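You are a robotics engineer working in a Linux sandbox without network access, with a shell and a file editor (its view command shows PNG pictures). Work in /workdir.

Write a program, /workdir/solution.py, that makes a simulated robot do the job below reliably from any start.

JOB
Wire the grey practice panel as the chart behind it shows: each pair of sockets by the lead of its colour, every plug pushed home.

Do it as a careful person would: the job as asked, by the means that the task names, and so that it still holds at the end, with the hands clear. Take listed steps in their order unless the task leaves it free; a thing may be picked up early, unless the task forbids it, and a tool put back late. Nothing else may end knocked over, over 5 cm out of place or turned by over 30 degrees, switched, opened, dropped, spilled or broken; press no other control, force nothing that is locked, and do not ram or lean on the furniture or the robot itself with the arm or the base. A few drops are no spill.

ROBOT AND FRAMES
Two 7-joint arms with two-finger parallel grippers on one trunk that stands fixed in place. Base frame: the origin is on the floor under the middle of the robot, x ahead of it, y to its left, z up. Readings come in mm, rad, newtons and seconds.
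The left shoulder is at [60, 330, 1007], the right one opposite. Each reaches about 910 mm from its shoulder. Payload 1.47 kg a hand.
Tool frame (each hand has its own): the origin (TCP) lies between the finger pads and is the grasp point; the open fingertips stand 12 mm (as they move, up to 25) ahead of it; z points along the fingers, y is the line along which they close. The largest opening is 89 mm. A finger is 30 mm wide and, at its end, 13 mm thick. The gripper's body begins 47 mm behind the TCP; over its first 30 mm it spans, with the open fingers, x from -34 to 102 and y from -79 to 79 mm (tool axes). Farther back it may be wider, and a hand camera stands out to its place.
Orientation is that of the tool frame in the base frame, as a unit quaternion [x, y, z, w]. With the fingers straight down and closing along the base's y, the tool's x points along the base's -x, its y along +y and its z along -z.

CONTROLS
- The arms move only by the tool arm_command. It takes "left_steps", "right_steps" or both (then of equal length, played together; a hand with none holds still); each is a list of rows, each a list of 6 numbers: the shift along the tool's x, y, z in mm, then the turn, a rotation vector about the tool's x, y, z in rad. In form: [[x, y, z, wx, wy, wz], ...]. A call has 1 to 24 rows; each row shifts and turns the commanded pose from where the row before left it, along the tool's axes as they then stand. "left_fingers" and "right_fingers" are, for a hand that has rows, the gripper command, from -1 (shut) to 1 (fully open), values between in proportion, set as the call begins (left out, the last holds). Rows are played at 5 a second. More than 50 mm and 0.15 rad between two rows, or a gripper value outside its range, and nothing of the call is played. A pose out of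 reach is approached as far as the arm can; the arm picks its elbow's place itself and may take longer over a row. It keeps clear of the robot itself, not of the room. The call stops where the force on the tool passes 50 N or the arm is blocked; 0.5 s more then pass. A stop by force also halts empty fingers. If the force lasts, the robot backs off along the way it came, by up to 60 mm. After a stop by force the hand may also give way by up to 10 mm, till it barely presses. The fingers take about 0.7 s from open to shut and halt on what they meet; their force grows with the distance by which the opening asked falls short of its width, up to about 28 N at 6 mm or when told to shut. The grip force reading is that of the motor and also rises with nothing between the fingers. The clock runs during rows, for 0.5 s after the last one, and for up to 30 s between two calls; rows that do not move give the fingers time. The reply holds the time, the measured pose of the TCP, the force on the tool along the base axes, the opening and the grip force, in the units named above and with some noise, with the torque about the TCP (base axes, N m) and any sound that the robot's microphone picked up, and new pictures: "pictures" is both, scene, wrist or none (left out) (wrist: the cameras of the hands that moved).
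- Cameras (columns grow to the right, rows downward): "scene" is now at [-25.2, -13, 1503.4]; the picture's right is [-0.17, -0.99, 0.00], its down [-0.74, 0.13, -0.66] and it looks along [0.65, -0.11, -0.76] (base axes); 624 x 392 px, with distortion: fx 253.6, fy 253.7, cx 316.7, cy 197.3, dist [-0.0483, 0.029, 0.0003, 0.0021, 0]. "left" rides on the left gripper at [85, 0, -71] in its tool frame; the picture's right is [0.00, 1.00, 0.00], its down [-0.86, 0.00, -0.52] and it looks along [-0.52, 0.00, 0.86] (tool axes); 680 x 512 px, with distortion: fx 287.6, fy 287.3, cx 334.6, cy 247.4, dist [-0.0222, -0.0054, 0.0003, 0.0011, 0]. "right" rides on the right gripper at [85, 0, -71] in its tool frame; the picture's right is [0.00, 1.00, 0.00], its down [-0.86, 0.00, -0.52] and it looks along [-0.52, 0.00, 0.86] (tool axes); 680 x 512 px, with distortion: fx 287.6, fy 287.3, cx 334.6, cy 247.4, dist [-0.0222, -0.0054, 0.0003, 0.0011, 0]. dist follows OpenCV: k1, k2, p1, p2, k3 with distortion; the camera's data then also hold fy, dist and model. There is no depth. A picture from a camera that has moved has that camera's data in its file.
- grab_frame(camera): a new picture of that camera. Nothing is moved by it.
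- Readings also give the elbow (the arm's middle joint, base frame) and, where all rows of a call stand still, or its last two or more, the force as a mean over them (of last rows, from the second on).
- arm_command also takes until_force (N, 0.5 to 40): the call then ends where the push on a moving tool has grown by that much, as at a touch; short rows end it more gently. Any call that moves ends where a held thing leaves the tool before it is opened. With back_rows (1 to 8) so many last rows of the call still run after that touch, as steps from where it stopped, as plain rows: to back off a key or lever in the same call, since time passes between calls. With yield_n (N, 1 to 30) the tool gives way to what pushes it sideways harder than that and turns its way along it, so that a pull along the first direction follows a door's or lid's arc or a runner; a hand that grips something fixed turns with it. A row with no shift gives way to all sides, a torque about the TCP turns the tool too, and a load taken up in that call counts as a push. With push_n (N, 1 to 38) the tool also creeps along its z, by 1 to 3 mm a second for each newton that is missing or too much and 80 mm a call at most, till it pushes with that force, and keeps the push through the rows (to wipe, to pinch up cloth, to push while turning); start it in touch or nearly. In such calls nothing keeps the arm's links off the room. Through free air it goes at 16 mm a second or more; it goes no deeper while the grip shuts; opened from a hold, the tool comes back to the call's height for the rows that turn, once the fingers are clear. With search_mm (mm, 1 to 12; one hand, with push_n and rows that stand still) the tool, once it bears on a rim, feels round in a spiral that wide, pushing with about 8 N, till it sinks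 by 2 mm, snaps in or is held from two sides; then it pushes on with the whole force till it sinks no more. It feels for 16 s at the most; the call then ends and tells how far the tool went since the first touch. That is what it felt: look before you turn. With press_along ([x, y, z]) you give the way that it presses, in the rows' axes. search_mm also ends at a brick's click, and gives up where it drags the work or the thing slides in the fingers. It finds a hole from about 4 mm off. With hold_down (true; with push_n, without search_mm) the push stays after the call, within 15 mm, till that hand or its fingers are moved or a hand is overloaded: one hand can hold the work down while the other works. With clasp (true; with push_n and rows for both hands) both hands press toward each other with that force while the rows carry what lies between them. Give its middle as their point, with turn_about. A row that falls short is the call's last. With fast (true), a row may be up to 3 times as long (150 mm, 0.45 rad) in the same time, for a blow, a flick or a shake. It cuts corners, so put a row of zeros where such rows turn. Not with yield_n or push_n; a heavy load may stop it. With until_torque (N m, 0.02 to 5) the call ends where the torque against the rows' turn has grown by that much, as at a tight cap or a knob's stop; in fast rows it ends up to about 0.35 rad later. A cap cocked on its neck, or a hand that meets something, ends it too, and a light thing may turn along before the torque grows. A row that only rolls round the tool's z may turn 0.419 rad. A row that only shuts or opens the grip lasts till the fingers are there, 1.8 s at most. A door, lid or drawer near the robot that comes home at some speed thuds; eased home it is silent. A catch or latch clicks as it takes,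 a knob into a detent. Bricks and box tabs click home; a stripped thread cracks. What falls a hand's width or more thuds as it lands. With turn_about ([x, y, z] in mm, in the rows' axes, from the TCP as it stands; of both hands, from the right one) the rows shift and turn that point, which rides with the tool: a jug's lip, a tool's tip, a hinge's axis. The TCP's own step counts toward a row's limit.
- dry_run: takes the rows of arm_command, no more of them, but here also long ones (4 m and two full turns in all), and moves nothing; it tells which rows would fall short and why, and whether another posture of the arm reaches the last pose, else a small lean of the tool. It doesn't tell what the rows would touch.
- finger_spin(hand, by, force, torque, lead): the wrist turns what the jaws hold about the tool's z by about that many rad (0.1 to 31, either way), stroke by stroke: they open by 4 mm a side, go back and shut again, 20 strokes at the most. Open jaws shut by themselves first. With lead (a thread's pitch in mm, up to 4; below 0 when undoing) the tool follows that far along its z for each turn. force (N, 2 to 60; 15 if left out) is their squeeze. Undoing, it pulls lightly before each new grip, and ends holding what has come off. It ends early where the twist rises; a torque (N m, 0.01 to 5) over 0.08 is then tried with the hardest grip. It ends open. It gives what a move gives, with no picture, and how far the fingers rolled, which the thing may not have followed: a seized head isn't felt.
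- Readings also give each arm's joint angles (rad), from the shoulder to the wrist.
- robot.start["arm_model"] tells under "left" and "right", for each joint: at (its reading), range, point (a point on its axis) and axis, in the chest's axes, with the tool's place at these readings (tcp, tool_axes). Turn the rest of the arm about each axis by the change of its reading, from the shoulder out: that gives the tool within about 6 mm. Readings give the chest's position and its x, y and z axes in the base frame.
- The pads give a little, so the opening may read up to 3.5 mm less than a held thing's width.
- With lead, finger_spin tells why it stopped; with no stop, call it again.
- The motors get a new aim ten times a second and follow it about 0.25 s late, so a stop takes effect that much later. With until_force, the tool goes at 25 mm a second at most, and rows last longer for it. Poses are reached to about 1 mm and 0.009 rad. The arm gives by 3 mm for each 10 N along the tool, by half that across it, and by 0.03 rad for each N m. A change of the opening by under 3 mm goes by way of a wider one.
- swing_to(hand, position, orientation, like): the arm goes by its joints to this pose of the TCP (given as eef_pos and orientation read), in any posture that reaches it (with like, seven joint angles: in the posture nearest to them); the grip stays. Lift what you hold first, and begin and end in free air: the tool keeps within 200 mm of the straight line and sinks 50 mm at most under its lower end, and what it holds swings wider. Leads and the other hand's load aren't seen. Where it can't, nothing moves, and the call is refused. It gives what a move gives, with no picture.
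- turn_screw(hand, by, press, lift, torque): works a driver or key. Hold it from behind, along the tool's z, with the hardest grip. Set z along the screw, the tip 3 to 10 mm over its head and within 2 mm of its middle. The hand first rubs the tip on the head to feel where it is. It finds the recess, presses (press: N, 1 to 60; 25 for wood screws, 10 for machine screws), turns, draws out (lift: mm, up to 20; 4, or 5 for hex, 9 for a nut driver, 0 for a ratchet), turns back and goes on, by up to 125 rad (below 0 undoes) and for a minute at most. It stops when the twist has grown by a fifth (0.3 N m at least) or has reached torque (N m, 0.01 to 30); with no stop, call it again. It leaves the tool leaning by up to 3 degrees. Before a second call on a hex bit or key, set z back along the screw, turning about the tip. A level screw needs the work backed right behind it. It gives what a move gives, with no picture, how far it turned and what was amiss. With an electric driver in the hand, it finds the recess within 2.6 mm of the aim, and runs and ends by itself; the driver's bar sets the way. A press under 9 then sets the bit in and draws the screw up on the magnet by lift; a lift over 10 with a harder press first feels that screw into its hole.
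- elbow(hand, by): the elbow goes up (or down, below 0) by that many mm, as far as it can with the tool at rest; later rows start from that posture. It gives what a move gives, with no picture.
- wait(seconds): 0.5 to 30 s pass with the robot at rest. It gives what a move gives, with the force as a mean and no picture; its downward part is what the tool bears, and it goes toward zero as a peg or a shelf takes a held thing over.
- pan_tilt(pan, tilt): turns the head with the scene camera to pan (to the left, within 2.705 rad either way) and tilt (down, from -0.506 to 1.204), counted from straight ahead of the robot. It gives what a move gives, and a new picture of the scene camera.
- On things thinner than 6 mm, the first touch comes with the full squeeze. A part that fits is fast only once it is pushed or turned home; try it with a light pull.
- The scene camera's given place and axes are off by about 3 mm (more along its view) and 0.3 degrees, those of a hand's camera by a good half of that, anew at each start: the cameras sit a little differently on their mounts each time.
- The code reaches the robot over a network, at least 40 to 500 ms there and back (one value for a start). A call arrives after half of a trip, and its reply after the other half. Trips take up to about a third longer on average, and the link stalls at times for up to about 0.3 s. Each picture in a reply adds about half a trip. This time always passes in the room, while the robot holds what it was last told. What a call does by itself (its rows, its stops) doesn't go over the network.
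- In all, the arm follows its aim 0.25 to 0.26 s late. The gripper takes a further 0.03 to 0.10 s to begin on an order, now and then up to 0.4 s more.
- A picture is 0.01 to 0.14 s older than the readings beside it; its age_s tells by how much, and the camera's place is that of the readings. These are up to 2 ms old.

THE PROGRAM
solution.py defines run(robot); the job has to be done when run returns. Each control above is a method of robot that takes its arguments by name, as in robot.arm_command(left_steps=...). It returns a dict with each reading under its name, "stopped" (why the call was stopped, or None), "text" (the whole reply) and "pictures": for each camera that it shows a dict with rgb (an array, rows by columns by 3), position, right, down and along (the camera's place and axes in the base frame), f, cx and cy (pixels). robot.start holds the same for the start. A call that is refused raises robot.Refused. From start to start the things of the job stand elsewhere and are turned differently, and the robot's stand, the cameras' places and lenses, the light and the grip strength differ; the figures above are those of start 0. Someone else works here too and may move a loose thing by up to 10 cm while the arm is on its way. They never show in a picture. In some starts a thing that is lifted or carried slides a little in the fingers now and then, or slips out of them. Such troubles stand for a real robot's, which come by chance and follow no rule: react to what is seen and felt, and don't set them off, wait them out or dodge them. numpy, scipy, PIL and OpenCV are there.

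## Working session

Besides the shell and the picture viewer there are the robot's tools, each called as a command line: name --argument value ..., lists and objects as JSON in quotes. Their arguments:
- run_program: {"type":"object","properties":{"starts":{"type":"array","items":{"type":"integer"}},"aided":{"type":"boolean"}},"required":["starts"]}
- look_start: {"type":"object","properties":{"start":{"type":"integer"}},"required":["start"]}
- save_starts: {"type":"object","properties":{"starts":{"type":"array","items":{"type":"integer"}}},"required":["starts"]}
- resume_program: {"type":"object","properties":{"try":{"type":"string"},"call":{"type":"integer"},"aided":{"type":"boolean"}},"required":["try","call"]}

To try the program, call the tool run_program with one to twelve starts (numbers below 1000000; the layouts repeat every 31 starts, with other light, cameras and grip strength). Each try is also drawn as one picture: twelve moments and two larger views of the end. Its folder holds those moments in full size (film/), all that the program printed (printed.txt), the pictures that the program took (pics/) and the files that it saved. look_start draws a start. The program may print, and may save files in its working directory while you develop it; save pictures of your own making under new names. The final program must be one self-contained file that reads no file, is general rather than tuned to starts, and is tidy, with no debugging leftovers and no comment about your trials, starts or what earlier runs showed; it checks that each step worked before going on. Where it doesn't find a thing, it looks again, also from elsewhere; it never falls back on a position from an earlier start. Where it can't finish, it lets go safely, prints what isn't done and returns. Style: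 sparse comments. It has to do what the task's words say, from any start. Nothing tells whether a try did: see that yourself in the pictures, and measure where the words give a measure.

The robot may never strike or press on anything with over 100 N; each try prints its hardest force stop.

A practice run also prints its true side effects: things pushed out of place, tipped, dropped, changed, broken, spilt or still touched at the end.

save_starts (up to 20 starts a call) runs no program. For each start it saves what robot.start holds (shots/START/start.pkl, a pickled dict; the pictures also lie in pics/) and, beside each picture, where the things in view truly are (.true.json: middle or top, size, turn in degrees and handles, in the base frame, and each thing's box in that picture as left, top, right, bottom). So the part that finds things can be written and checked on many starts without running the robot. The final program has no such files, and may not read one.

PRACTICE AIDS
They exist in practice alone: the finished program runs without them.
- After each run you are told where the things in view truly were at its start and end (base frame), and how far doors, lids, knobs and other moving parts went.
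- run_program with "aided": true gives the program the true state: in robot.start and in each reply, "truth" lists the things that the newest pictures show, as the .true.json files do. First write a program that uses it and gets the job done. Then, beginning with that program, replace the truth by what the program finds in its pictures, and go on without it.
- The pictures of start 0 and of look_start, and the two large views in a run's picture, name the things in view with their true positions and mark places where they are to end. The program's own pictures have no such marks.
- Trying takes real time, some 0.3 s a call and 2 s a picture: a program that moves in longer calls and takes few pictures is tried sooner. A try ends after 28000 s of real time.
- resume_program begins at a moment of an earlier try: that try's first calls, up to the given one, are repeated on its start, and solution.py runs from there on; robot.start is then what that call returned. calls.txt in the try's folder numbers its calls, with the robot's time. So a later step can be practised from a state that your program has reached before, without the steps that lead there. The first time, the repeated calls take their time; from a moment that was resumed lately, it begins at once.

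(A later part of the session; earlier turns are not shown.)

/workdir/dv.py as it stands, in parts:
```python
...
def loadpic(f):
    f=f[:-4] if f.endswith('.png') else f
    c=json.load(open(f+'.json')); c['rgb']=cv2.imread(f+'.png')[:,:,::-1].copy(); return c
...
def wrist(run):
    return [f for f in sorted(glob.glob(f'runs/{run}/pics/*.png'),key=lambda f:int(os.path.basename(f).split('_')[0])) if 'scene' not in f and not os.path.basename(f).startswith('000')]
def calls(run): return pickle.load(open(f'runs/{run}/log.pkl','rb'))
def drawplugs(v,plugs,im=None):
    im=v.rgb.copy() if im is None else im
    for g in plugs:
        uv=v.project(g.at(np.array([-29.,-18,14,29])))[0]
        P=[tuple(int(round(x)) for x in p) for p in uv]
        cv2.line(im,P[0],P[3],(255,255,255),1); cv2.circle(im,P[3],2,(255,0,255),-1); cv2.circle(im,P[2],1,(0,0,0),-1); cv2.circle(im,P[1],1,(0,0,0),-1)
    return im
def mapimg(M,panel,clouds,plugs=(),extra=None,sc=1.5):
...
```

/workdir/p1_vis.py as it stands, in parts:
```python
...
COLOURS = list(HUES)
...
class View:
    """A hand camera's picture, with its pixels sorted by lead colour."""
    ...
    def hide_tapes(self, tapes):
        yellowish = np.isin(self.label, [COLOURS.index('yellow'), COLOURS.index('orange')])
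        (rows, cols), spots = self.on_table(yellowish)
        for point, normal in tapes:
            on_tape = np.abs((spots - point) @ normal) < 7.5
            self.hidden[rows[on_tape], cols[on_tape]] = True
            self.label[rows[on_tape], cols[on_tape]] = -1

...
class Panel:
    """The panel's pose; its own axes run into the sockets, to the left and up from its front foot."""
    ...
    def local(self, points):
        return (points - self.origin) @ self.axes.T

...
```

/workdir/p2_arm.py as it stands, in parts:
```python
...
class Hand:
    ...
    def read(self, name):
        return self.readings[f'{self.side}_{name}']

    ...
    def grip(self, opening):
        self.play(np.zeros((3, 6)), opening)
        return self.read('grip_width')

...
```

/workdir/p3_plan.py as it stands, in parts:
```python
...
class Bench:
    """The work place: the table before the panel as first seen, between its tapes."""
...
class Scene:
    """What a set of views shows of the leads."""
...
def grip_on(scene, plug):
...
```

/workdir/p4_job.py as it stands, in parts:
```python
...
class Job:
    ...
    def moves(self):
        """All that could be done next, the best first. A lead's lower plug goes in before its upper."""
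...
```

View /workdir/runs/011_start11/film.png

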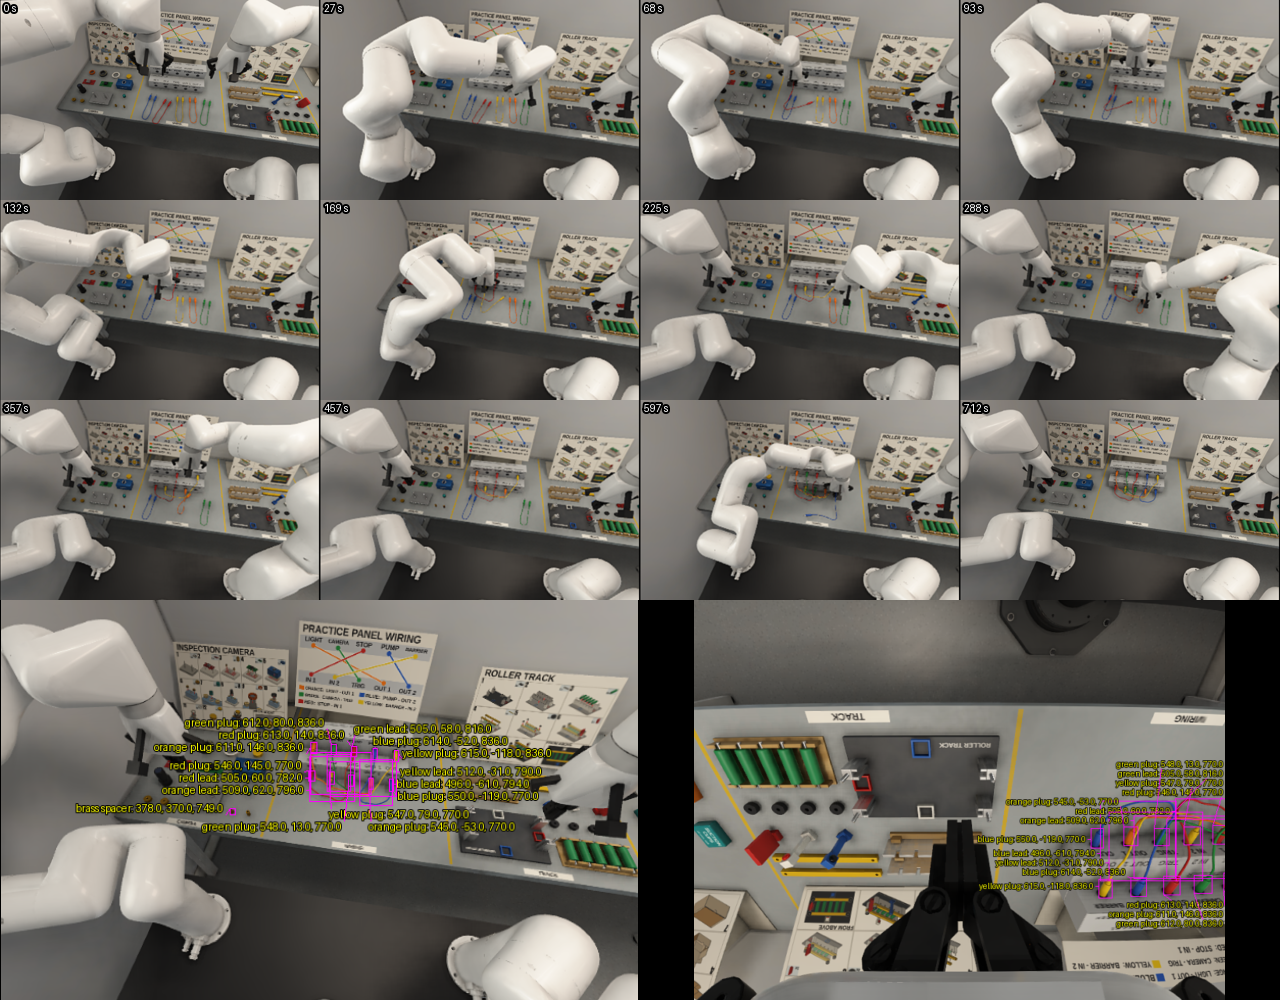

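```bash
cd /workdir && ls -la --time-style=full-iso runs/011_start11 runs/011_start16 | head -40; ls -la --time-style=full-iso runs/011_start11/pics | sed -n '4,6p;$p'; nproc; sed -n '/^\[14[0-9] /,/^\[21[0-9] /p' runs/011_start11/notes.txt | cut -c1-300 | grep -v loose | head -90
```

```text
runs/011_start11:
total 4380
drwxr-xr-x  4 agent agent    4096 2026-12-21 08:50:38.907355266 +0000 .
drwxr-xr-x 27 agent agent    4096 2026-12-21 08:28:07.951425724 +0000 ..
-rw-r--r--  1 agent agent    8184 1970-01-01 00:00:00.000000000 +0000 calls.txt
drwxr-xr-x  2 agent agent    4096 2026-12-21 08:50:38.779355272 +0000 film
-rw-r--r--  1 agent agent 1587159 1970-01-01 00:00:00.000000000 +0000 film.png
-rw-r--r--  1 agent agent 2756890 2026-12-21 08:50:09.907356778 +0000 log.pkl
-rw-r--r--  1 agent agent   38022 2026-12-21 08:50:09.895072406 +0000 notes.txt
drwxr-xr-x  2 agent agent    4096 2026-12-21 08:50:03.664874272 +0000 pics
-rw-r--r--  1 agent agent      24 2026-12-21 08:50:05.763356994 +0000 printed.txt
-rw-r--r--  1 agent agent   63805 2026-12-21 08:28:07.695566269 +0000 solution.py

runs/011_start16:
total 3300
drwxr-xr-x  4 agent agent    4096 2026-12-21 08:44:58.155373037 +0000 .
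drwxr-xr-x 27 agent agent    4096 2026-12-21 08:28:07.951425724 +0000 ..
-rw-r--r--  1 agent agent    5287 1970-01-01 00:00:00.000000000 +0000 calls.txt
drwxr-xr-x  2 agent agent    4096 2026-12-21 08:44:58.071373042 +0000 film
-rw-r--r--  1 agent agent 1565515 1970-01-01 00:00:00.000000000 +0000 film.png
-rw-r--r--  1 agent agent 1687140 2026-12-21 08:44:42.215373869 +0000 log.pkl
-rw-r--r--  1 agent agent   25485 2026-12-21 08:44:42.201597535 +0000 notes.txt
drwxr-xr-x  2 agent agent    4096 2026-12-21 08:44:40.579211006 +0000 pics
-rw-r--r--  1 agent agent     911 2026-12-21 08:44:42.199373870 +0000 printed.txt
-rw-r--r--  1 agent agent   63805 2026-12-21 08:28:07.959064272 +0000 solution.py
-rw-r--r-- 1 agent agent    270 1970-01-01 00:00:00.000000000 +0000 000_left.json
-rw-r--r-- 1 agent agent 423617 1970-01-01 00:00:00.000000000 +0000 000_left.png
-rw-r--r-- 1 agent agent    271 1970-01-01 00:00:00.000000000 +0000 000_right.json
-rw-r--r-- 1 agent agent 422748 1970-01-01 00:00:00.000000000 +0000 399_left.png
2
[140 t275 p37]   mv r [517.5 -38.  960.3] 1 err [0.1 1.8 0.6] 0.4 F [ 0.3 -0.6  0.1] w 0.00   
[141 t275 p38] SURVEY [627.1  13.5 740. ] 0.74 [282, 228, 210] seated {(0, 0): '-0.7/0.85', (1, 2): '-0.6/0.79', (0, 3): '-0.5/0.74', (0, 1): '0.5/0.72', (1, 4): '-0.6/0.72'}
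[142 t275 p38] dry right every row is in reach
[142 t275 p38] MOVE orange (1, 0) right shift cable 1.00 [-101.2  -63.7   18. ] yaw 1
[143 t278 p38]   mv r [461.7 -52.3 930. ] 1 err [ 0.9 -0.7 -0.4] -0.1 F [ 0.  -0.8 -0.9] w 20.20   
[144 t279 p38]   mv r [461.7 -52.3 858. ] 1 err [ 0.7 -0.2  0.2] -0.1 F [-0.  -0.2 -0.1] w 20.20   
[145 t279 p39]   closer [ 0.5 -0.1  0. ] turn -0.79 pitch 0.00 cost 0.10 0.10 entry [0. 0. 0.] exit [-20.   0.   1.] z 777.44 None
[146 t284 p39]   mv r [462.3 -52.4 794.4] 0 err [-1.4 -0.1  0.6] 0.1 F [-0.8  1.2  0.3] w 20.20 {'until_force': 4.0}  
[147 t285 p39]   mv r [462.3 -52.4 794.4] 0 err [ 0.6  0.1 -0.8] 0.1 F [ 0.2 -0.2 -0.2] w 20.20 {'until_force': 4.0}  
[148 t286 p39]   mv r [462.3 -52.4 794.4] 0 err [0.8 0.2 0.5] -0.3 F [-0.3 -0.5 -0.4] w 20.20 {'until_force': 4.0}  
[149 t288 p39]   mv r [462.3 -52.4 777.4] 0 err [ 0.1 -0.2 -0.1] 0.1 F [0.  0.3 0.1] w 20.20 {'until_force': 4.0}  
[150 t289 p39]   width 3.00
[150 t289 p39]   spot [-167.    12.3    0. ] 0.57
[151 t290 p39]   mv r [395.   22.7 858. ] 1 err [ 65.9 -75.2 -78.4] -0.2 F [ 1.5 -0.2  0.5] w 3.00 {'until_force': 5.0} stopped in row 2 (right hand): the force on the tool changed by as muc ["stopped in row 2 (right hand): the force on the tool changed by as much as was asked; the commanded pose no
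[152 t291 p39]   mv r [460.9 -52.5 777.4] 0 err [ 0.1  0.5 -0.9] -0.0 F [ 1.8 -0.1  0.5] w 3.00 {'until_force': 4.0}  
[152 t291 p39] FAILED
[154 t295 p39]   mv r [460.2 -51.9 820.8] 0 err [-1.2 -0.8  0.7] -0.0 F [ 0.7 -0.1 -0.1] w 19.70 {'until_force': 4.0}  
[155 t296 p39]   mv r [459.  -52.7 940. ] 0 err [-0.4  0.4  0. ] 0.0 F [-0.3 -0.6 -0.1] w 19.70   
[156 t298 p39]   mv r [ 414.1 -137.   960. ] 1 err [ 0.2  0.7 -0.7] -0.0 F [-0.1 -0.   0.2] w 0.10   
[158 t301 p40]   mv r [411.5  63.  960. ] 1 err [ 0.9 -0.9  1.1] -0.0 F [ 0.2  0.2 -0. ] w 0.10   
[160 t303 p41]   mv r [517.8 -35.6 960. ] 1 err [-0.9  0.2 -0.3] 0.4 F [ 0.1 -0.1 -0.2] w 0.10   
[161 t303 p42] SURVEY [627.2  13.5 740. ] 0.79 [284, 228, 212] seated {(0, 0): '-0.6/0.87', (1, 2): '-0.9/0.77', (0, 3): '-0.2/0.71', (0, 1): '0.5/0.68', (1, 4): '-0.4/0.73'}
[162 t303 p42] dry right every row is in reach
[162 t303 p42] MOVE orange (1, 0) right shift cable 1.06 [-116.7  -63.5   14.2] yaw 2
[163 t306 p42]   mv r [446.3 -52.5 930. ] 2 err [0.4 0.6 1.4] -0.4 F [0.1 0.6 0.8] w 20.20   
[164 t307 p42]   mv r [446.3 -52.5 858. ] 2 err [-0.5  0.4 -1.2] 0.1 F [ 0.1  0.2 -0.2] w 20.20   
[165 t307 p43]   closer [2.4 0.1 0.5] turn 0.05 pitch 0.00 cost 0.16 0.15 entry [0. 0. 0.] exit [-25.  -0.   1.] z 774.21 None
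[166 t312 p43]   mv r [448.7 -52.4 791.2] 2 err [ 0.2 -0.  -0.6] 0.0 F [-0.3  0.4 -0.2] w 20.20 {'until_force': 4.0}  
[167 t314 p43]   mv r [448.7 -52.4 774.2] 2 err [ 0.1 -0.1  0.2] 0.0 F [0.2 0.  0.1] w 20.20 {'until_force': 4.0}  
[168 t315 p43]   width 2.70
[168 t315 p43]   spot [-167.    48.5   -0. ] 2.52
[169 t317 p43]   mv r [394.5  58.7 858. ] 3 err [  52.  -111.1  -81.5] -0.3 F [ 1.2 -0.1 -0.1] w 2.70 {'until_force': 6.0} stopped in row 2 (right hand): the force on the tool changed by as muc ["stopped in row 2 (right hand): the force on the tool changed by as much as was asked; the commanded pose
[170 t318 p43]   mv r [446.5 -52.4 774.2] 2 err [ 0.1 -0.3 -1.4] 0.5 F [ 2.9 -0.1  1. ] w 2.70 {'until_force': 4.0}  
[170 t318 p43] FAILED
[172 t321 p43]   mv r [446.2 -51.9 817.8] 3 err [-0.1 -0.6  0.4] -0.0 F [ 0.7 -0.2  0.2] w 19.50 {'until_force': 4.0}  
[173 t323 p43]   mv r [446.1 -52.5 940. ] 3 err [-1.2  0.7  0. ] 0.0 F [0.6 0.1 0.4] w 19.50   
[174 t325 p43]   mv r [ 414.2 -137.3  960. ] 1 err [0.8 0.9 0.3] 0.0 F [-0.2 -0.4 -0.1] w 0.00   
[176 t327 p44]   mv r [411.5  62.7 960. ] 1 err [-0.5  0.2 -0.5] 0.0 F [-0.2  0.4  0.3] w 0.00   
[178 t329 p45]   mv r [517.8 -35.8 960. ] 1 err [-0.2 -1.4  0.4] -0.1 F [ 0.3 -0.3  0. ] w 0.00   
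[179 t329 p46] SURVEY [627.1  13.6 740.1] 0.79 [284, 227, 212] seated {(0, 0): '-0.6/0.87', (1, 2): '-1.5/0.75', (0, 3): '0.6/0.73', (0, 1): '0.0/0.68', (1, 4): '-0.3/0.75'}
[180 t329 p46] dry right every row is in reach
[180 t329 p46] MOVE orange (1, 0) right shift cable 1.11 [-130.1  -63.3   11.2] yaw -0
[181 t332 p46]   mv r [432.8 -52.4 930. ] -0 err [ 1.3  0.5 -0.1] -0.1 F [-0.7 -0.6 -0.1] w 20.10   
[182 t334 p46]   mv r [432.8 -52.4 858. ] -0 err [-1.  -0.5  0.4] -0.1 F [ 0.2  0.3 -0.4] w 20.10   
[183 t334 p47]   closer [-2.1  0.1 -0.6] turn -1.62 pitch 0.00 cost 0.21 0.22 entry [0. 0. 0.] exit [-20.   0.   1.] z 770.29 None
[184 t339 p47]   mv r [430.7 -52.3 787.3] -2 err [ 0.6  0.6 -1. ] 0.1 F [0.  0.3 0.5] w 20.10 {'until_force': 4.0}  
[185 t340 p47]   mv r [430.7 -52.3 787.3] -2 err [ 0.1 -0.1  0.1] 0.1 F [1.6 0.5 0.4] w 20.10 {'until_force': 4.0}  
[186 t341 p47]   mv r [430.7 -52.3 770.3] -2 err [-0.3  0.3  0.2] -0.3 F [-0.2 -0.3 -0.2] w 20.10 {'until_force': 4.0}  
[187 t343 p47]   width 2.60
[187 t343 p47]   spot [-166.9   48.4   -0.1] -2.06
[188 t344 p47]   mv r [394.5  58.7 858. ] -2 err [  32.9 -110.8  -84.4] 0.3 F [ 1.9 -0.7  0.9] w 2.60 {'until_force': 7.0} stopped in row 2 (right hand): the force on the tool changed by as muc ["stopped in row 2 (right hand): the force on the tool changed by as much as was asked; the commanded pose
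[189 t345 p47]   mv r [427.4 -52.1 770.3] -2 err [ 0.6  0.  -1.3] -0.1 F [ 2.9 -0.3  1.1] w 2.60 {'until_force': 4.0}  
[189 t345 p47] FAILED
[191 t349 p47]   mv r [426.6 -52.2 813.7] -2 err [0.2 0.  0.1] 0.0 F [-0.1 -0.1 -0.7] w 20.00 {'until_force': 4.0}  
[192 t350 p47]   mv r [426.8 -52.2 940. ] -2 err [-0.6  0.4  0.4] 0.0 F [-1.2  0.2 -0.3] w 20.00   
[193 t352 p47]   mv r [ 414.1 -137.2  960.1] 1 err [ 0.2  0.9 -0.9] 0.2 F [-0.3 -0.3 -0.1] w 0.10   
[195 t355 p48]   mv r [411.4  62.8 960.1] 1 err [-0.7 -0.7 -0.1] 0.2 F [0.4 0.3 0.2] w 0.10   
[197 t357 p49]   mv r [517.7 -35.7 960.1] 1 err [-0.6 -1.6 -0.3] -0.4 F [ 0.  -0.   0.2] w 0.10   
[198 t357 p50] SURVEY [627.1  13.6 740.2] 0.79 [302, 248, 230] seated {(0, 0): '-0.3/0.88', (1, 2): '-0.4/0.77', (0, 3): '2.7/0.80', (0, 1): '0.5/0.74', (1, 4): '-0.2/0.78'}
[199 t357 p50] dry right every row is in reach
[199 t357 p50] MOVE orange (1, 0) right shift cable 1.15 [-116.6  -35.2    2. ] yaw -24
[200 t360 p50]   mv r [446.  -24.1 930. ] -24 err [1.1 0.8 0.1] 0.1 F [-0.9  0.3 -0.3] w 20.10   
[201 t362 p50]   mv r [446.  -24.1 858. ] -24 err [-0.5  0.3 -0.5] 0.1 F [ 0.1 -0.1 -0.3] w 20.10   
[202 t362 p51]   closer [-0.3  0.2 -0.1] turn -0.14 pitch 0.00 cost 0.20 0.20 entry [0. 0. 0.] exit [-5. -0.  1.] z 765.30 None
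[203 t367 p51]   mv r [445.6 -23.9 782.3] -24 err [-0.  -1.6  0.2] 0.2 F [ 0.2 -0.1  0.1] w 20.10 {'until_force': 4.0}  
[204 t368 p51]   mv r [445.6 -23.9 782.3] -24 err [0.4 0.6 0.3] -0.3 F [ 0.1 -0.5  0.1] w 20.10 {'until_force': 4.0}  
[205 t370 p51]   mv r [445.6 -23.9 765.3] -24 err [-0.7 -0.7  0. ] 0.2 F [-0.4  0.   0.1] w 20.10 {'until_force': 4.0}  
[206 t371 p51]   width 2.50
[206 t371 p51]   spot [-166.9   48.4   -0.2] -23.90
[207 t380 p51]   mv r [394.5  58.7 858. ] -24 err [ 0.9 -0.5 -0.5] 0.0 F [ 0.7 -0.8  0. ] w 1.90 {'until_force': 8.0}  
[208 t384 p51]   mv r [394.5  58.7 766. ] -24 err [-0.5 -0.9  1.7] -0.0 F [ 0.5 -0.3  1.2] w 1.90 {'until_force': 4.0}  
[210 t388 p51]   mv r [394.5  58.9 813.3] -24 err [-0.3 -0.7 -2.1] 0.0 F [0.  1.1 0.1] w 20.00 {'until_force': 4.0}  
```

```bash
cd /workdir && python3 -c "
from dv import *
c,k=calls('011_start11')
for i in (43,52,152,353):
    r=c[i-1][2]; print(c[i-1][0], r['text'][:900]); print(r.get('truth')[:3] if r.get('truth') else None)
"; grep -v '  mv ' runs/011_start16/notes.txt | cut -c1-220 | tail -50
```

```text
arm_command time_s: 77.9
left_eef_pos: [538.4, 145.0, 789.0]
left_orientation: [-0.005, 1.0, -0.002, -0.001]
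left_ft_force: [-0.9, -0.6, -0.3]
left_ft_torque: [-0.04, 0.0, -0.03]
left_grip_width: 12.9
left_grip_force: 26.7
left_joint angles: [0.719, 0.433, -0.363, 2.061, 0.243, 0.689, -2.932]
left_elbow: [195.5, 232.1, 1252.0]
right_eef_pos: [329.4, -400.8, 1030.1]
right_orientation: [-0.001, 1.0, 0.002, 0.0]
right_ft_force: [0.0, 0.8, -0.4]
right_ft_torque: [-0.02, 0.07, 0.04]
right_grip_width: 0.0
right_grip_force: 21.9
right_joint angles: [0.899, -1.072, -0.712, 2.405, -0.611, 1.662, -2.7]
right_elbow: [-59.3, -539.0, 1179.7]
left joints allow a turn about the tool's z of: [0.873, -6.283]
chest position: [0.0, 0.1, 1007.0]
chest axes: [[1.0, 0.0, 0.0], [0.0, 1.0, 0.0], [0.0, 0.0, 1.0]]
head pan, tilt: [0.15, 0.981]
heard: snap
stopped in row 17 (left hand): the force on the tool changed by as muc
[{'name': 'blue lead', 'centre': [378.0, 165.0, 743.0], 'corners': [[318.0, 162.0, 742.0], [446.0, 138.0, 746.0], [450.0, 173.0, 746.0], [323.0, 185.0, 742.0]], 'top_z': 746.0}, {'name': 'blue plug', 'centre': [478.0, 169.0, 746.0], 'size': [13.0, 13.0, 58.0], 'yaw': -97.0, 'tilt': 90, 'foot_top_z': [740.0, 753.0]}, {'name': 'blue plug', 'centre': [474.0, 134.0, 747.0], 'size': [13.0, 13.0, 58.0], 'yaw': -97.0, 'tilt': 90, 'foot_top_z': [740.0, 753.0]}]
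grab_frame taken
[{'name': 'blue lead', 'centre': [378.0, 165.0, 743.0], 'corners': [[318.0, 162.0, 742.0], [446.0, 138.0, 746.0], [450.0, 173.0, 746.0], [323.0, 185.0, 742.0]], 'top_z': 746.0}, {'name': 'blue plug', 'centre': [478.0, 169.0, 746.0], 'size': [13.0, 13.0, 58.0], 'yaw': -97.0, 'tilt': 90, 'foot_top_z': [740.0, 753.0]}, {'name': 'blue plug', 'centre': [474.0, 134.0, 747.0], 'size': [13.0, 13.0, 58.0], 'yaw': -97.0, 'tilt': 90, 'foot_top_z': [740.0, 753.0]}]
arm_command time_s: 291.2
left_eef_pos: [331.8, 400.8, 1029.2]
left_orientation: [0.0, 1.0, 0.001, 0.001]
left_ft_force: [0.2, -0.7, 0.1]
left_ft_torque: [-0.02, 0.02, 0.0]
left_grip_width: 0.0
left_grip_force: 18.8
left_joint angles: [-2.281, 1.035, 2.442, 2.409, -0.592, 1.63, -2.726]
left_elbow: [-60.3, 528.4, 1189.2]
right_eef_pos: [461.0, -52.0, 776.5]
right_orientation: [-0.003, 1.0, -0.004, 0.001]
right_ft_force: [1.8, -0.1, 0.5]
right_ft_torque: [-0.02, -0.05, -0.01]
right_grip_width: 3.0
right_grip_force: 26.8
right_joint angles: [0.848, 0.379, -0.239, 2.169, 0.141, 0.611, -2.639]
right_elbow: [172.6, -223.2, 1256.0]
right joints allow a turn about the tool's z of: [6.283, -1.222]
chest position: [0.1, 0.1, 1007.0]
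chest axes: [[1.0, 0.0, -0.0001], [0.0, 1.0, 0.0], [0.0001, 0.0, 1.0]]
head pan, tilt: [0.15, 0.981]
[{'name': 'blue lead', 'centre': [378.0, 165.0, 743.0], 'corners': [[318.0, 162.0, 742.0], [446.0, 138.0, 746.0], [450.0, 173.0, 746.0], [323.0, 185.0, 742.0]], 'top_z': 746.0}, {'name': 'blue plug', 'centre': [478.0, 169.0, 746.0], 'size': [13.0, 13.0, 58.0], 'yaw': -97.0, 'tilt': 90, 'foot_top_z': [740.0, 753.0]}, {'name': 'blue plug', 'centre': [474.0, 134.0, 747.0], 'size': [13.0, 13.0, 58.0], 'yaw': -97.0, 'tilt': 90, 'foot_top_z': [740.0, 753.0]}]
grab_frame taken
[{'name': 'blue lead', 'centre': [496.0, -61.0, 794.0], 'corners': [[460.0, -82.0, 773.0], [522.0, -119.0, 770.0], [586.0, -53.0, 835.0], [458.0, -23.0, 790.0]], 'top_z': 835.0}, {'name': 'blue plug', 'centre': [614.0, -52.0, 836.0], 'size': [13.0, 13.0, 58.0], 'yaw': -89.0, 'tilt': 91, 'foot_top_z': [828.0, 843.0]}, {'name': 'blue plug', 'centre': [550.0, -119.0, 770.0], 'size': [13.0, 13.0, 58.0], 'yaw': -89.0, 'tilt': 90, 'foot_top_z': [763.0, 777.0]}]
[151 t297 p38] MOVE orange (1, 0) left shift cable 1.01 [-99.4 -64.3  18.2] yaw -3
[154 t302 p39]   closer [-1.7 -0.1 -0.5] turn 0.05 pitch 0.00 cost 0.10 0.11 entry [0. 0. 0.] exit [0. 0. 1.] z 777.34 None
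[159 t312 p39]   width 2.60
[159 t312 p39]   spot [-166.    12.1   -0.1] -2.52
[161 t317 p39] FAILED
[170 t330 p42] SURVEY [634.6  91.5 740. ] -4.04 [275, 222, 203] seated {(0, 0): '-0.5/0.87', (1, 2): '-0.6/0.82', (0, 3): '-0.3/0.72', (0, 1): '-0.4/0.73', (1, 4): '-1.5/0.73'}
[170 t330 p42]   loose o(-30,-91,6.1 h-46 t0 0.63) g(-28,-238,5.1 h32 t0 0.95) g(-49,-210,5.5 h33 t0 0.92) b(-95,139,6.0 h11 t0 0.93) b(-105,172,6.2 h11 t0 0.92)
[171 t330 p42] dry left every row is in reach
[171 t330 p42] MOVE orange (1, 0) left shift cable 1.05 [-114.4  -64.5   15.9] yaw -0
[174 t334 p43]   closer [0.6 0.1 0.2] turn -0.02 pitch 0.00 cost 0.15 0.15 entry [0. 0. 0.] exit [-25.   0.   1.] z 775.62 None
[178 t344 p43]   width 3.00
[178 t344 p43]   spot [-166.2   12.3   -0. ] -0.46
[180 t346 p43] FAILED
[189 t359 p46] SURVEY [634.6  91.6 740. ] -4.07 [274, 219, 202] seated {(0, 0): '-0.3/0.89', (1, 2): '-0.8/0.81', (0, 3): '0.2/0.74', (0, 1): '0.3/0.71', (1, 4): '-1.5/0.77'}
[189 t359 p46]   loose o(-30,-91,6.7 h-45 t0 0.67) g(-28,-238,5.3 h33 t0 0.92) g(-49,-210,6.1 h33 t0 0.91) b(-96,139,6.2 h11 t0 0.93) b(-105,172,6.2 h12 t0 0.92)
[190 t359 p46] dry left every row is in reach
[190 t359 p46] MOVE orange (1, 0) left shift cable 1.11 [-101.1  -37.2    1.9] yaw -33
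[193 t365 p47]   closer [ 1.  -0.7  0.1] turn -0.63 pitch 0.00 cost 0.14 0.13 entry [0. 0. 0.] exit [-20.  -0.   1.] z 765.30 None
[198 t376 p47]   width 3.00
[198 t376 p47]   spot [-166.1   48.1    0. ] -33.24
[209 t404 p50] SURVEY [634.5  91.6 740. ] -4.04 [274, 221, 202] seated {(0, 0): '-0.5/0.88', (1, 2): '-0.9/0.81', (0, 3): '-0.1/0.80', (0, 1): '0.3/0.74', (1, 4): '-1.2/0.71'}
[209 t404 p50]   loose o(-88,4,6.3 h-18 t0 0.89) g(-28,-238,5.1 h32 t0 0.95) g(-49,-210,5.9 h32 t0 0.93) b(-105,172,6.4 h11 t0 0.93) b(-95,139,6.2 h11 t0 0.92)
[210 t404 p50] dry left every row is in reach
[210 t404 p50] MOVE orange (1, 0) left direct plug 0.21 [-96.5   6.3   6.5] yaw -19
[213 t409 p51]   closer [-0.2  0.   0. ] turn -0.05 pitch 0.00 cost 0.17 0.17 entry [-24.   0.   4.] exit [-44.  -0.   5.] z 766.00 0.87
[217 t420 p51]   width 13.00
[217 t420 p51]   side [0. 0. 0.] reach 21.31
[221 t438 p52]   hold [ 2.6 -0.2  0.1] tilt 0.11 score 0.65 rims 54 [ 0.4  0.1 -0. ]
[222 t441 p52]   push 3.05 [20.  -0.1 -0.1]
[231 t454 p55] Traceback (most recent call last):
  File "solution.py", line 1309, in run
    try: _run(Proxy(robot))
         ~~~~^^^^^^^^^^^^^^
  File "solution.py", line 1277, in run
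    job.work()
    ~~~~~~~~^^
  File "solution.py", line 1069, in work
    self.survey(self.aside)
    ~~~~~~~~~~~^^^^^^^^^^^^
  File "solution.py", line 979, in survey
    self.find_panel_again(views)
    ~~~~~~~~~~~~~~~~~~~~~^^^^^^^
  File "solution.py", line 959, in find_panel_again
    score, panel = search_panel(views, x + shifts, y + shifts, heading + np.arange(-35, 36.))
                   ~~~~~~~~~~~~^^^^^^^^^^^^^^^^^^^^^^^^^^^^^^^^^^^^^^^^^^^^^^^^^^^^^^^^^^^^^^
  File "solution.py", line 222, in search_panel
    total = total + maps[socket[0]][i:i + len(xs), j:j + len(ys)]
            ~~~~~~^~~~~~~~~~~~~~~~~~~~~~~~~~~~~~~~~~~~~~~~~~~~~~~
ValueError: operands could not be broadcast together with shapes (104,104) (0,104) 
```

```bash
cd /workdir && cat > rp.py <<'EOF'
import importlib.util,sys,os,subprocess
from dv import *
def load():
    src=''.join(open(p).read() for p in ['p1_vis.py','p2_arm.py','p3_plan.py','p4_job.py'])+open('devlib.py').read()
    open('/tmp/M.py','w').write(src)
    sp=importlib.util.spec_from_file_location('M','/tmp/M.py'); M=importlib.util.module_from_spec(sp); sp.loader.exec_module(M); return M
M=load()
class Run:
    def __init__(s,name):
        s.name=name; s.calls,s.keep=calls(name); s.pics=wrist(name); s.scenes=[k for k in s.keep if k[0]=='scene']
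        s.grabs=[i for i,c in enumerate(s.calls) if c[0]=='grab_frame']
    def readings(s,n):
        r=dict(s.keep[0][3])
        for c in s.calls[:n]: r.update(c[2])
        return r
    def view(s,p,rec=None):
        "p: 1-based picture number"
        rec=rec or s.scenes[0][3]; i=s.grabs[p-1]; side=s.calls[i][1]['camera']; r=s.readings(i)
        c=loadpic(s.pics[p-1]); R=M.Rotation.from_quat(r[side+'_orientation']).as_matrix()
        v=M.View(c,np.array(r[side+'_eef_pos'],float),R,max(r[side+'_grip_width'],0),rec['mounts'][side]); v.rgb=c['rgb']; v.side=side
        v.hide_tapes(rec['tapes']); return v
    def rec(s,p): return min(s.scenes,key=lambda k:abs(k[2]-p))
    def truth(s,n):
        for c in s.calls[:n][::-1]:
            if c[2].get('truth'): return c[2]['truth']
    def job(s,p,extra=0):
        _,n,p,rec=s.rec(p)
        class Rb: start=s.readings(n)
        j=M.Job(Rb); j.panel=M.Panel(*rec['panel']); j.bench=M.Bench(M.Panel(*rec['front']),rec['tapes']); j.wiring=rec['wiring']; j.snapped=set(rec['snapped'])
        j.views=[s.view(q,rec) for q in range(p-2,p+1+extra)]
        j.hand=[h for h in j.hands if h.side==j.views[0].side][0]
        j.scene=M.Scene(j.views,j.panel,j.bench,j.wiring,j.snapped); j.n=n
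        return j
def show(j,out='v/a.png',sc=1.0):
    a=np.hstack([cv2.resize(drawplugs(v,j.scene.plugs)[::-1,::-1],None,fx=sc,fy=sc)[:,:,:] for v in j.views[:2]])
    m=mapimg(M,j.panel,[j.scene.leads[k] for k in range(5)],j.scene.plugs,sc=.9)
    b=cv2.resize(drawplugs(j.views[-1],j.scene.plugs)[::-1,::-1],None,fx=sc,fy=sc)
    m=cv2.resize(m,(b.shape[1],b.shape[0]))
    cv2.imwrite(out,np.vstack([a,np.hstack([b,m])])[:,:,::-1])
if __name__=='__main__':
    r=Run(sys.argv[1]); j=r.job(int(sys.argv[2]),int(sys.argv[3]) if len(sys.argv)>3 else 0); show(j)
    for ps in j.scene.loose.values():
        for p in ps:
            g=M.grip_on(j.scene,p); print(M.COLOURS[p.colour],j.panel.local(p.centre).round(1),'h%.0f t%.0f s%.2f cost %.2f'%(p.heading,p.tilt,p.score,g.cost))
    for m in j.moves()[:6]: print('%.2f'%m.cost,M.COLOURS[m.grip.colour],m.hand.side,m.direct,bool(m.grip.plug),j.panel.local(m.grip.target).round(0))
EOF
python3 rp.py 011_start11 74
```

```text
blue [-200.    26.3    7.2] h105 t1 s0.69 cost 0.78
1.06 blue left False False [-187.  -26.    3.]
1.11 blue right False False [-187.  -26.    3.]
1.13 blue left True True [-198.   18.    7.]
1.15 blue left False False [-185.  -41.    3.]
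1.17 blue right False False [-185.  -41.    3.]
1.24 blue left False False [-183.  -61.    3.]
```

View /workdir/v/a.png

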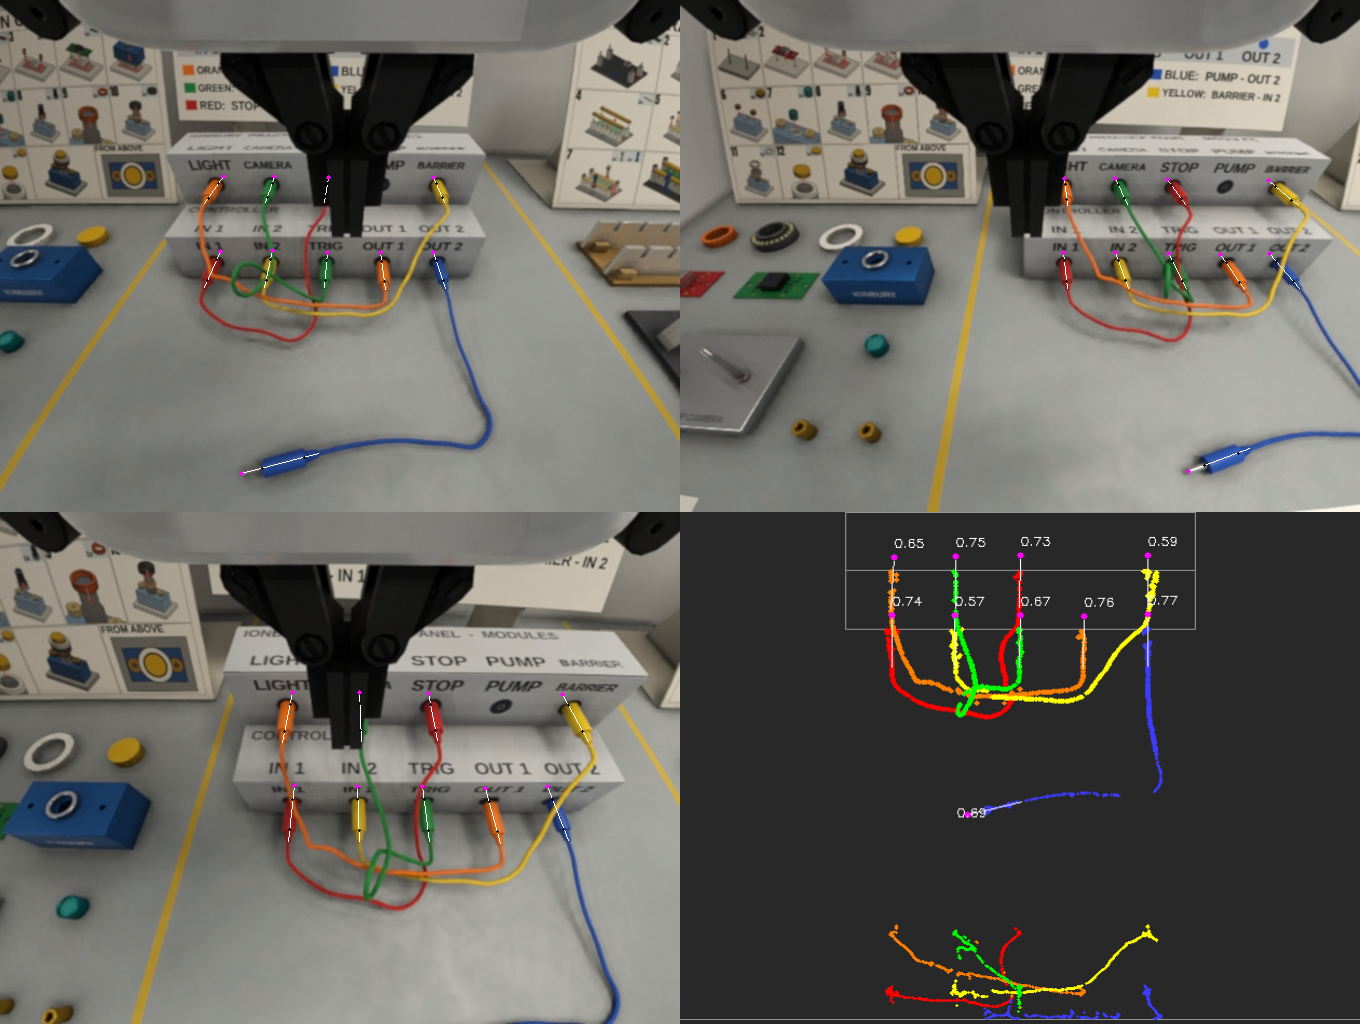

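```bash
cd /workdir && python3 -c "
from dv import *
c,k=calls('011_start11')
last=None
for i,(n,a,r) in enumerate(c):
    t=r.get('truth')
    if not t or n!='grab_frame': continue
    s=[(x['name'][:3],x['centre']) for x in t if 'plug' in x['name'] and abs(x['centre'][2]-770)<3 and x['centre'][0]>530]+[x['centre'] for x in t if 'panel' in x['name']]
    if s!=last: print(i,s)
    last=s
print([x for x in c[-2][2]['truth'] if 'panel' in x['name']])
for i in (150,168,187): print(c[i][2]['text'][-500:]); print(c[i][2]['right_ft_force'])
" | cut -c1-400 | tail -60
```

```text
71 [('red', [546.0, 145.0, 770.0])]
73 [('red', [546.0, 145.0, 770.0]), [626.0, 14.0, 807.0]]
91 [('red', [546.0, 145.0, 770.0]), ('yel', [547.0, 79.0, 770.0]), [626.0, 14.0, 807.0]]
93 [('red', [546.0, 145.0, 770.0]), ('yel', [547.0, 79.0, 770.0])]
95 [('red', [546.0, 145.0, 770.0]), ('yel', [547.0, 79.0, 770.0]), [626.0, 14.0, 807.0]]
113 [('red', [546.0, 145.0, 770.0]), ('yel', [547.0, 79.0, 770.0])]
117 [('red', [546.0, 145.0, 770.0]), ('yel', [547.0, 79.0, 770.0]), [626.0, 14.0, 807.0]]
136 [('red', [546.0, 145.0, 770.0]), ('yel', [547.0, 79.0, 770.0]), ('ora', [549.0, -53.0, 770.0])]
138 [('red', [546.0, 145.0, 770.0]), ('yel', [547.0, 79.0, 770.0]), ('ora', [549.0, -53.0, 770.0]), [626.0, 14.0, 807.0]]
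156 [('red', [546.0, 145.0, 770.0]), ('yel', [547.0, 79.0, 770.0]), ('ora', [549.0, -53.0, 770.0])]
158 [('red', [546.0, 145.0, 770.0]), ('yel', [547.0, 79.0, 770.0]), ('ora', [549.0, -53.0, 770.0]), [626.0, 14.0, 807.0]]
174 [('red', [546.0, 145.0, 770.0]), ('yel', [547.0, 79.0, 770.0]), ('ora', [547.0, -53.0, 770.0])]
176 [('red', [546.0, 145.0, 770.0]), ('yel', [547.0, 79.0, 770.0]), ('ora', [547.0, -53.0, 770.0]), [626.0, 14.0, 807.0]]
193 [('red', [546.0, 145.0, 770.0]), ('yel', [547.0, 79.0, 770.0]), ('ora', [545.0, -53.0, 770.0])]
195 [('red', [546.0, 145.0, 770.0]), ('yel', [547.0, 79.0, 770.0]), ('ora', [545.0, -53.0, 770.0]), [626.0, 14.0, 807.0]]
214 [('red', [546.0, 145.0, 770.0]), ('yel', [547.0, 79.0, 770.0]), ('ora', [545.0, -53.0, 770.0])]
216 [('red', [546.0, 145.0, 770.0]), ('yel', [547.0, 79.0, 770.0]), ('ora', [545.0, -53.0, 770.0]), [626.0, 14.0, 807.0]]
244 [('red', [546.0, 145.0, 770.0]), ('yel', [547.0, 79.0, 770.0]), ('ora', [545.0, -53.0, 770.0])]
253 [('red', [546.0, 145.0, 770.0]), ('yel', [547.0, 79.0, 770.0]), ('ora', [545.0, -53.0, 770.0]), [626.0, 14.0, 807.0]]
259 [('red', [546.0, 145.0, 770.0]), ('yel', [547.0, 79.0, 770.0]), ('ora', [545.0, -53.0, 770.0]), ('gre', [548.0, 13.0, 770.0]), [626.0, 14.0, 807.0]]
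261 [('red', [546.0, 145.0, 770.0]), ('yel', [547.0, 79.0, 770.0]), ('ora', [545.0, -53.0, 770.0]), ('gre', [548.0, 13.0, 770.0])]
263 [('red', [546.0, 145.0, 770.0]), ('yel', [547.0, 79.0, 770.0]), ('ora', [545.0, -53.0, 770.0]), ('gre', [548.0, 13.0, 770.0]), [626.0, 14.0, 807.0]]
285 [('red', [546.0, 145.0, 770.0]), ('yel', [547.0, 79.0, 770.0]), ('ora', [545.0, -53.0, 770.0]), ('gre', [548.0, 13.0, 770.0])]
287 [('red', [546.0, 145.0, 770.0]), ('yel', [547.0, 79.0, 770.0]), ('ora', [545.0, -53.0, 770.0]), ('gre', [548.0, 13.0, 770.0]), [626.0, 14.0, 807.0]]
304 [('blu', [550.0, -119.0, 770.0]), ('red', [546.0, 145.0, 770.0]), ('yel', [547.0, 79.0, 770.0]), ('ora', [545.0, -53.0, 770.0]), ('gre', [548.0, 13.0, 770.0]), [626.0, 14.0, 807.0]]
306 [('blu', [550.0, -119.0, 770.0]), ('red', [546.0, 145.0, 770.0]), ('yel', [547.0, 79.0, 770.0]), ('ora', [545.0, -53.0, 770.0]), ('gre', [548.0, 13.0, 770.0])]
308 [('blu', [550.0, -119.0, 770.0]), ('red', [546.0, 145.0, 770.0]), ('yel', [547.0, 79.0, 770.0]), ('ora', [545.0, -53.0, 770.0]), ('gre', [548.0, 13.0, 770.0]), [626.0, 14.0, 807.0]]
327 [('blu', [550.0, -119.0, 770.0]), ('red', [546.0, 145.0, 770.0]), ('yel', [547.0, 79.0, 770.0]), ('ora', [545.0, -53.0, 770.0]), ('gre', [548.0, 13.0, 770.0])]
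329 [('blu', [550.0, -119.0, 770.0]), ('red', [546.0, 145.0, 770.0]), ('yel', [547.0, 79.0, 770.0]), ('ora', [545.0, -53.0, 770.0]), ('gre', [548.0, 13.0, 770.0]), [626.0, 14.0, 807.0]]
[{'name': 'practice panel', 'centre': [626.0, 14.0, 807.0], 'size': [360.0, 130.0, 134.0], 'yaw': -89.0, 'tilt': 0, 'foot_top_z': [740.0, 874.0]}]
h: 3.0
right_grip_force: 27.4
right_joint angles: [0.846, 0.365, -0.241, 2.18, 0.147, 0.602, -2.646]
right_elbow: [168.6, -224.0, 1264.5]
right joints allow a turn about the tool's z of: [6.283, -1.222]
chest position: [0.1, 0.1, 1007.0]
chest axes: [[1.0, 0.0, -0.0001], [0.0, 1.0, 0.0], [0.0001, 0.0, 1.0]]
head pan, tilt: [0.15, 0.981]
stopped in row 2 (right hand): the force on the tool changed by as much as was asked; the commanded pose now lies on the row's line, as far along as the tool got
[1.5, -0.2, 0.5]
ip_width: 2.7
right_grip_force: 27.2
right_joint angles: [0.75, 0.339, -0.126, 2.222, 0.075, 0.583, -2.611]
right_elbow: [170.3, -235.2, 1267.8]
right joints allow a turn about the tool's z of: [6.283, -1.222]
chest position: [0.0, 0.1, 1007.0]
chest axes: [[1.0, 0.0, 0.0], [0.0, 1.0, 0.0], [0.0, 0.0, 1.0]]
head pan, tilt: [0.15, 0.981]
stopped in row 2 (right hand): the force on the tool changed by as much as was asked; the commanded pose now lies on the row's line, as far along as the tool got
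[1.2, -0.1, -0.1]
p_width: 2.6
right_grip_force: 26.9
right_joint angles: [0.665, 0.304, -0.016, 2.286, 0.003, 0.546, -2.466]
right_elbow: [169.9, -246.9, 1272.0]
right joints allow a turn about the tool's z of: [6.283, -1.396]
chest position: [0.0, 0.1, 1007.0]
chest axes: [[1.0, 0.0, 0.0], [0.0, 1.0, 0.0], [0.0, 0.0, 1.0]]
head pan, tilt: [0.15, 0.981]
stopped in row 2 (right hand): the force on the tool changed by as much as was asked; the commanded pose now lies on the row's line, as far along as the tool got
[1.9, -0.7, 0.9]
```

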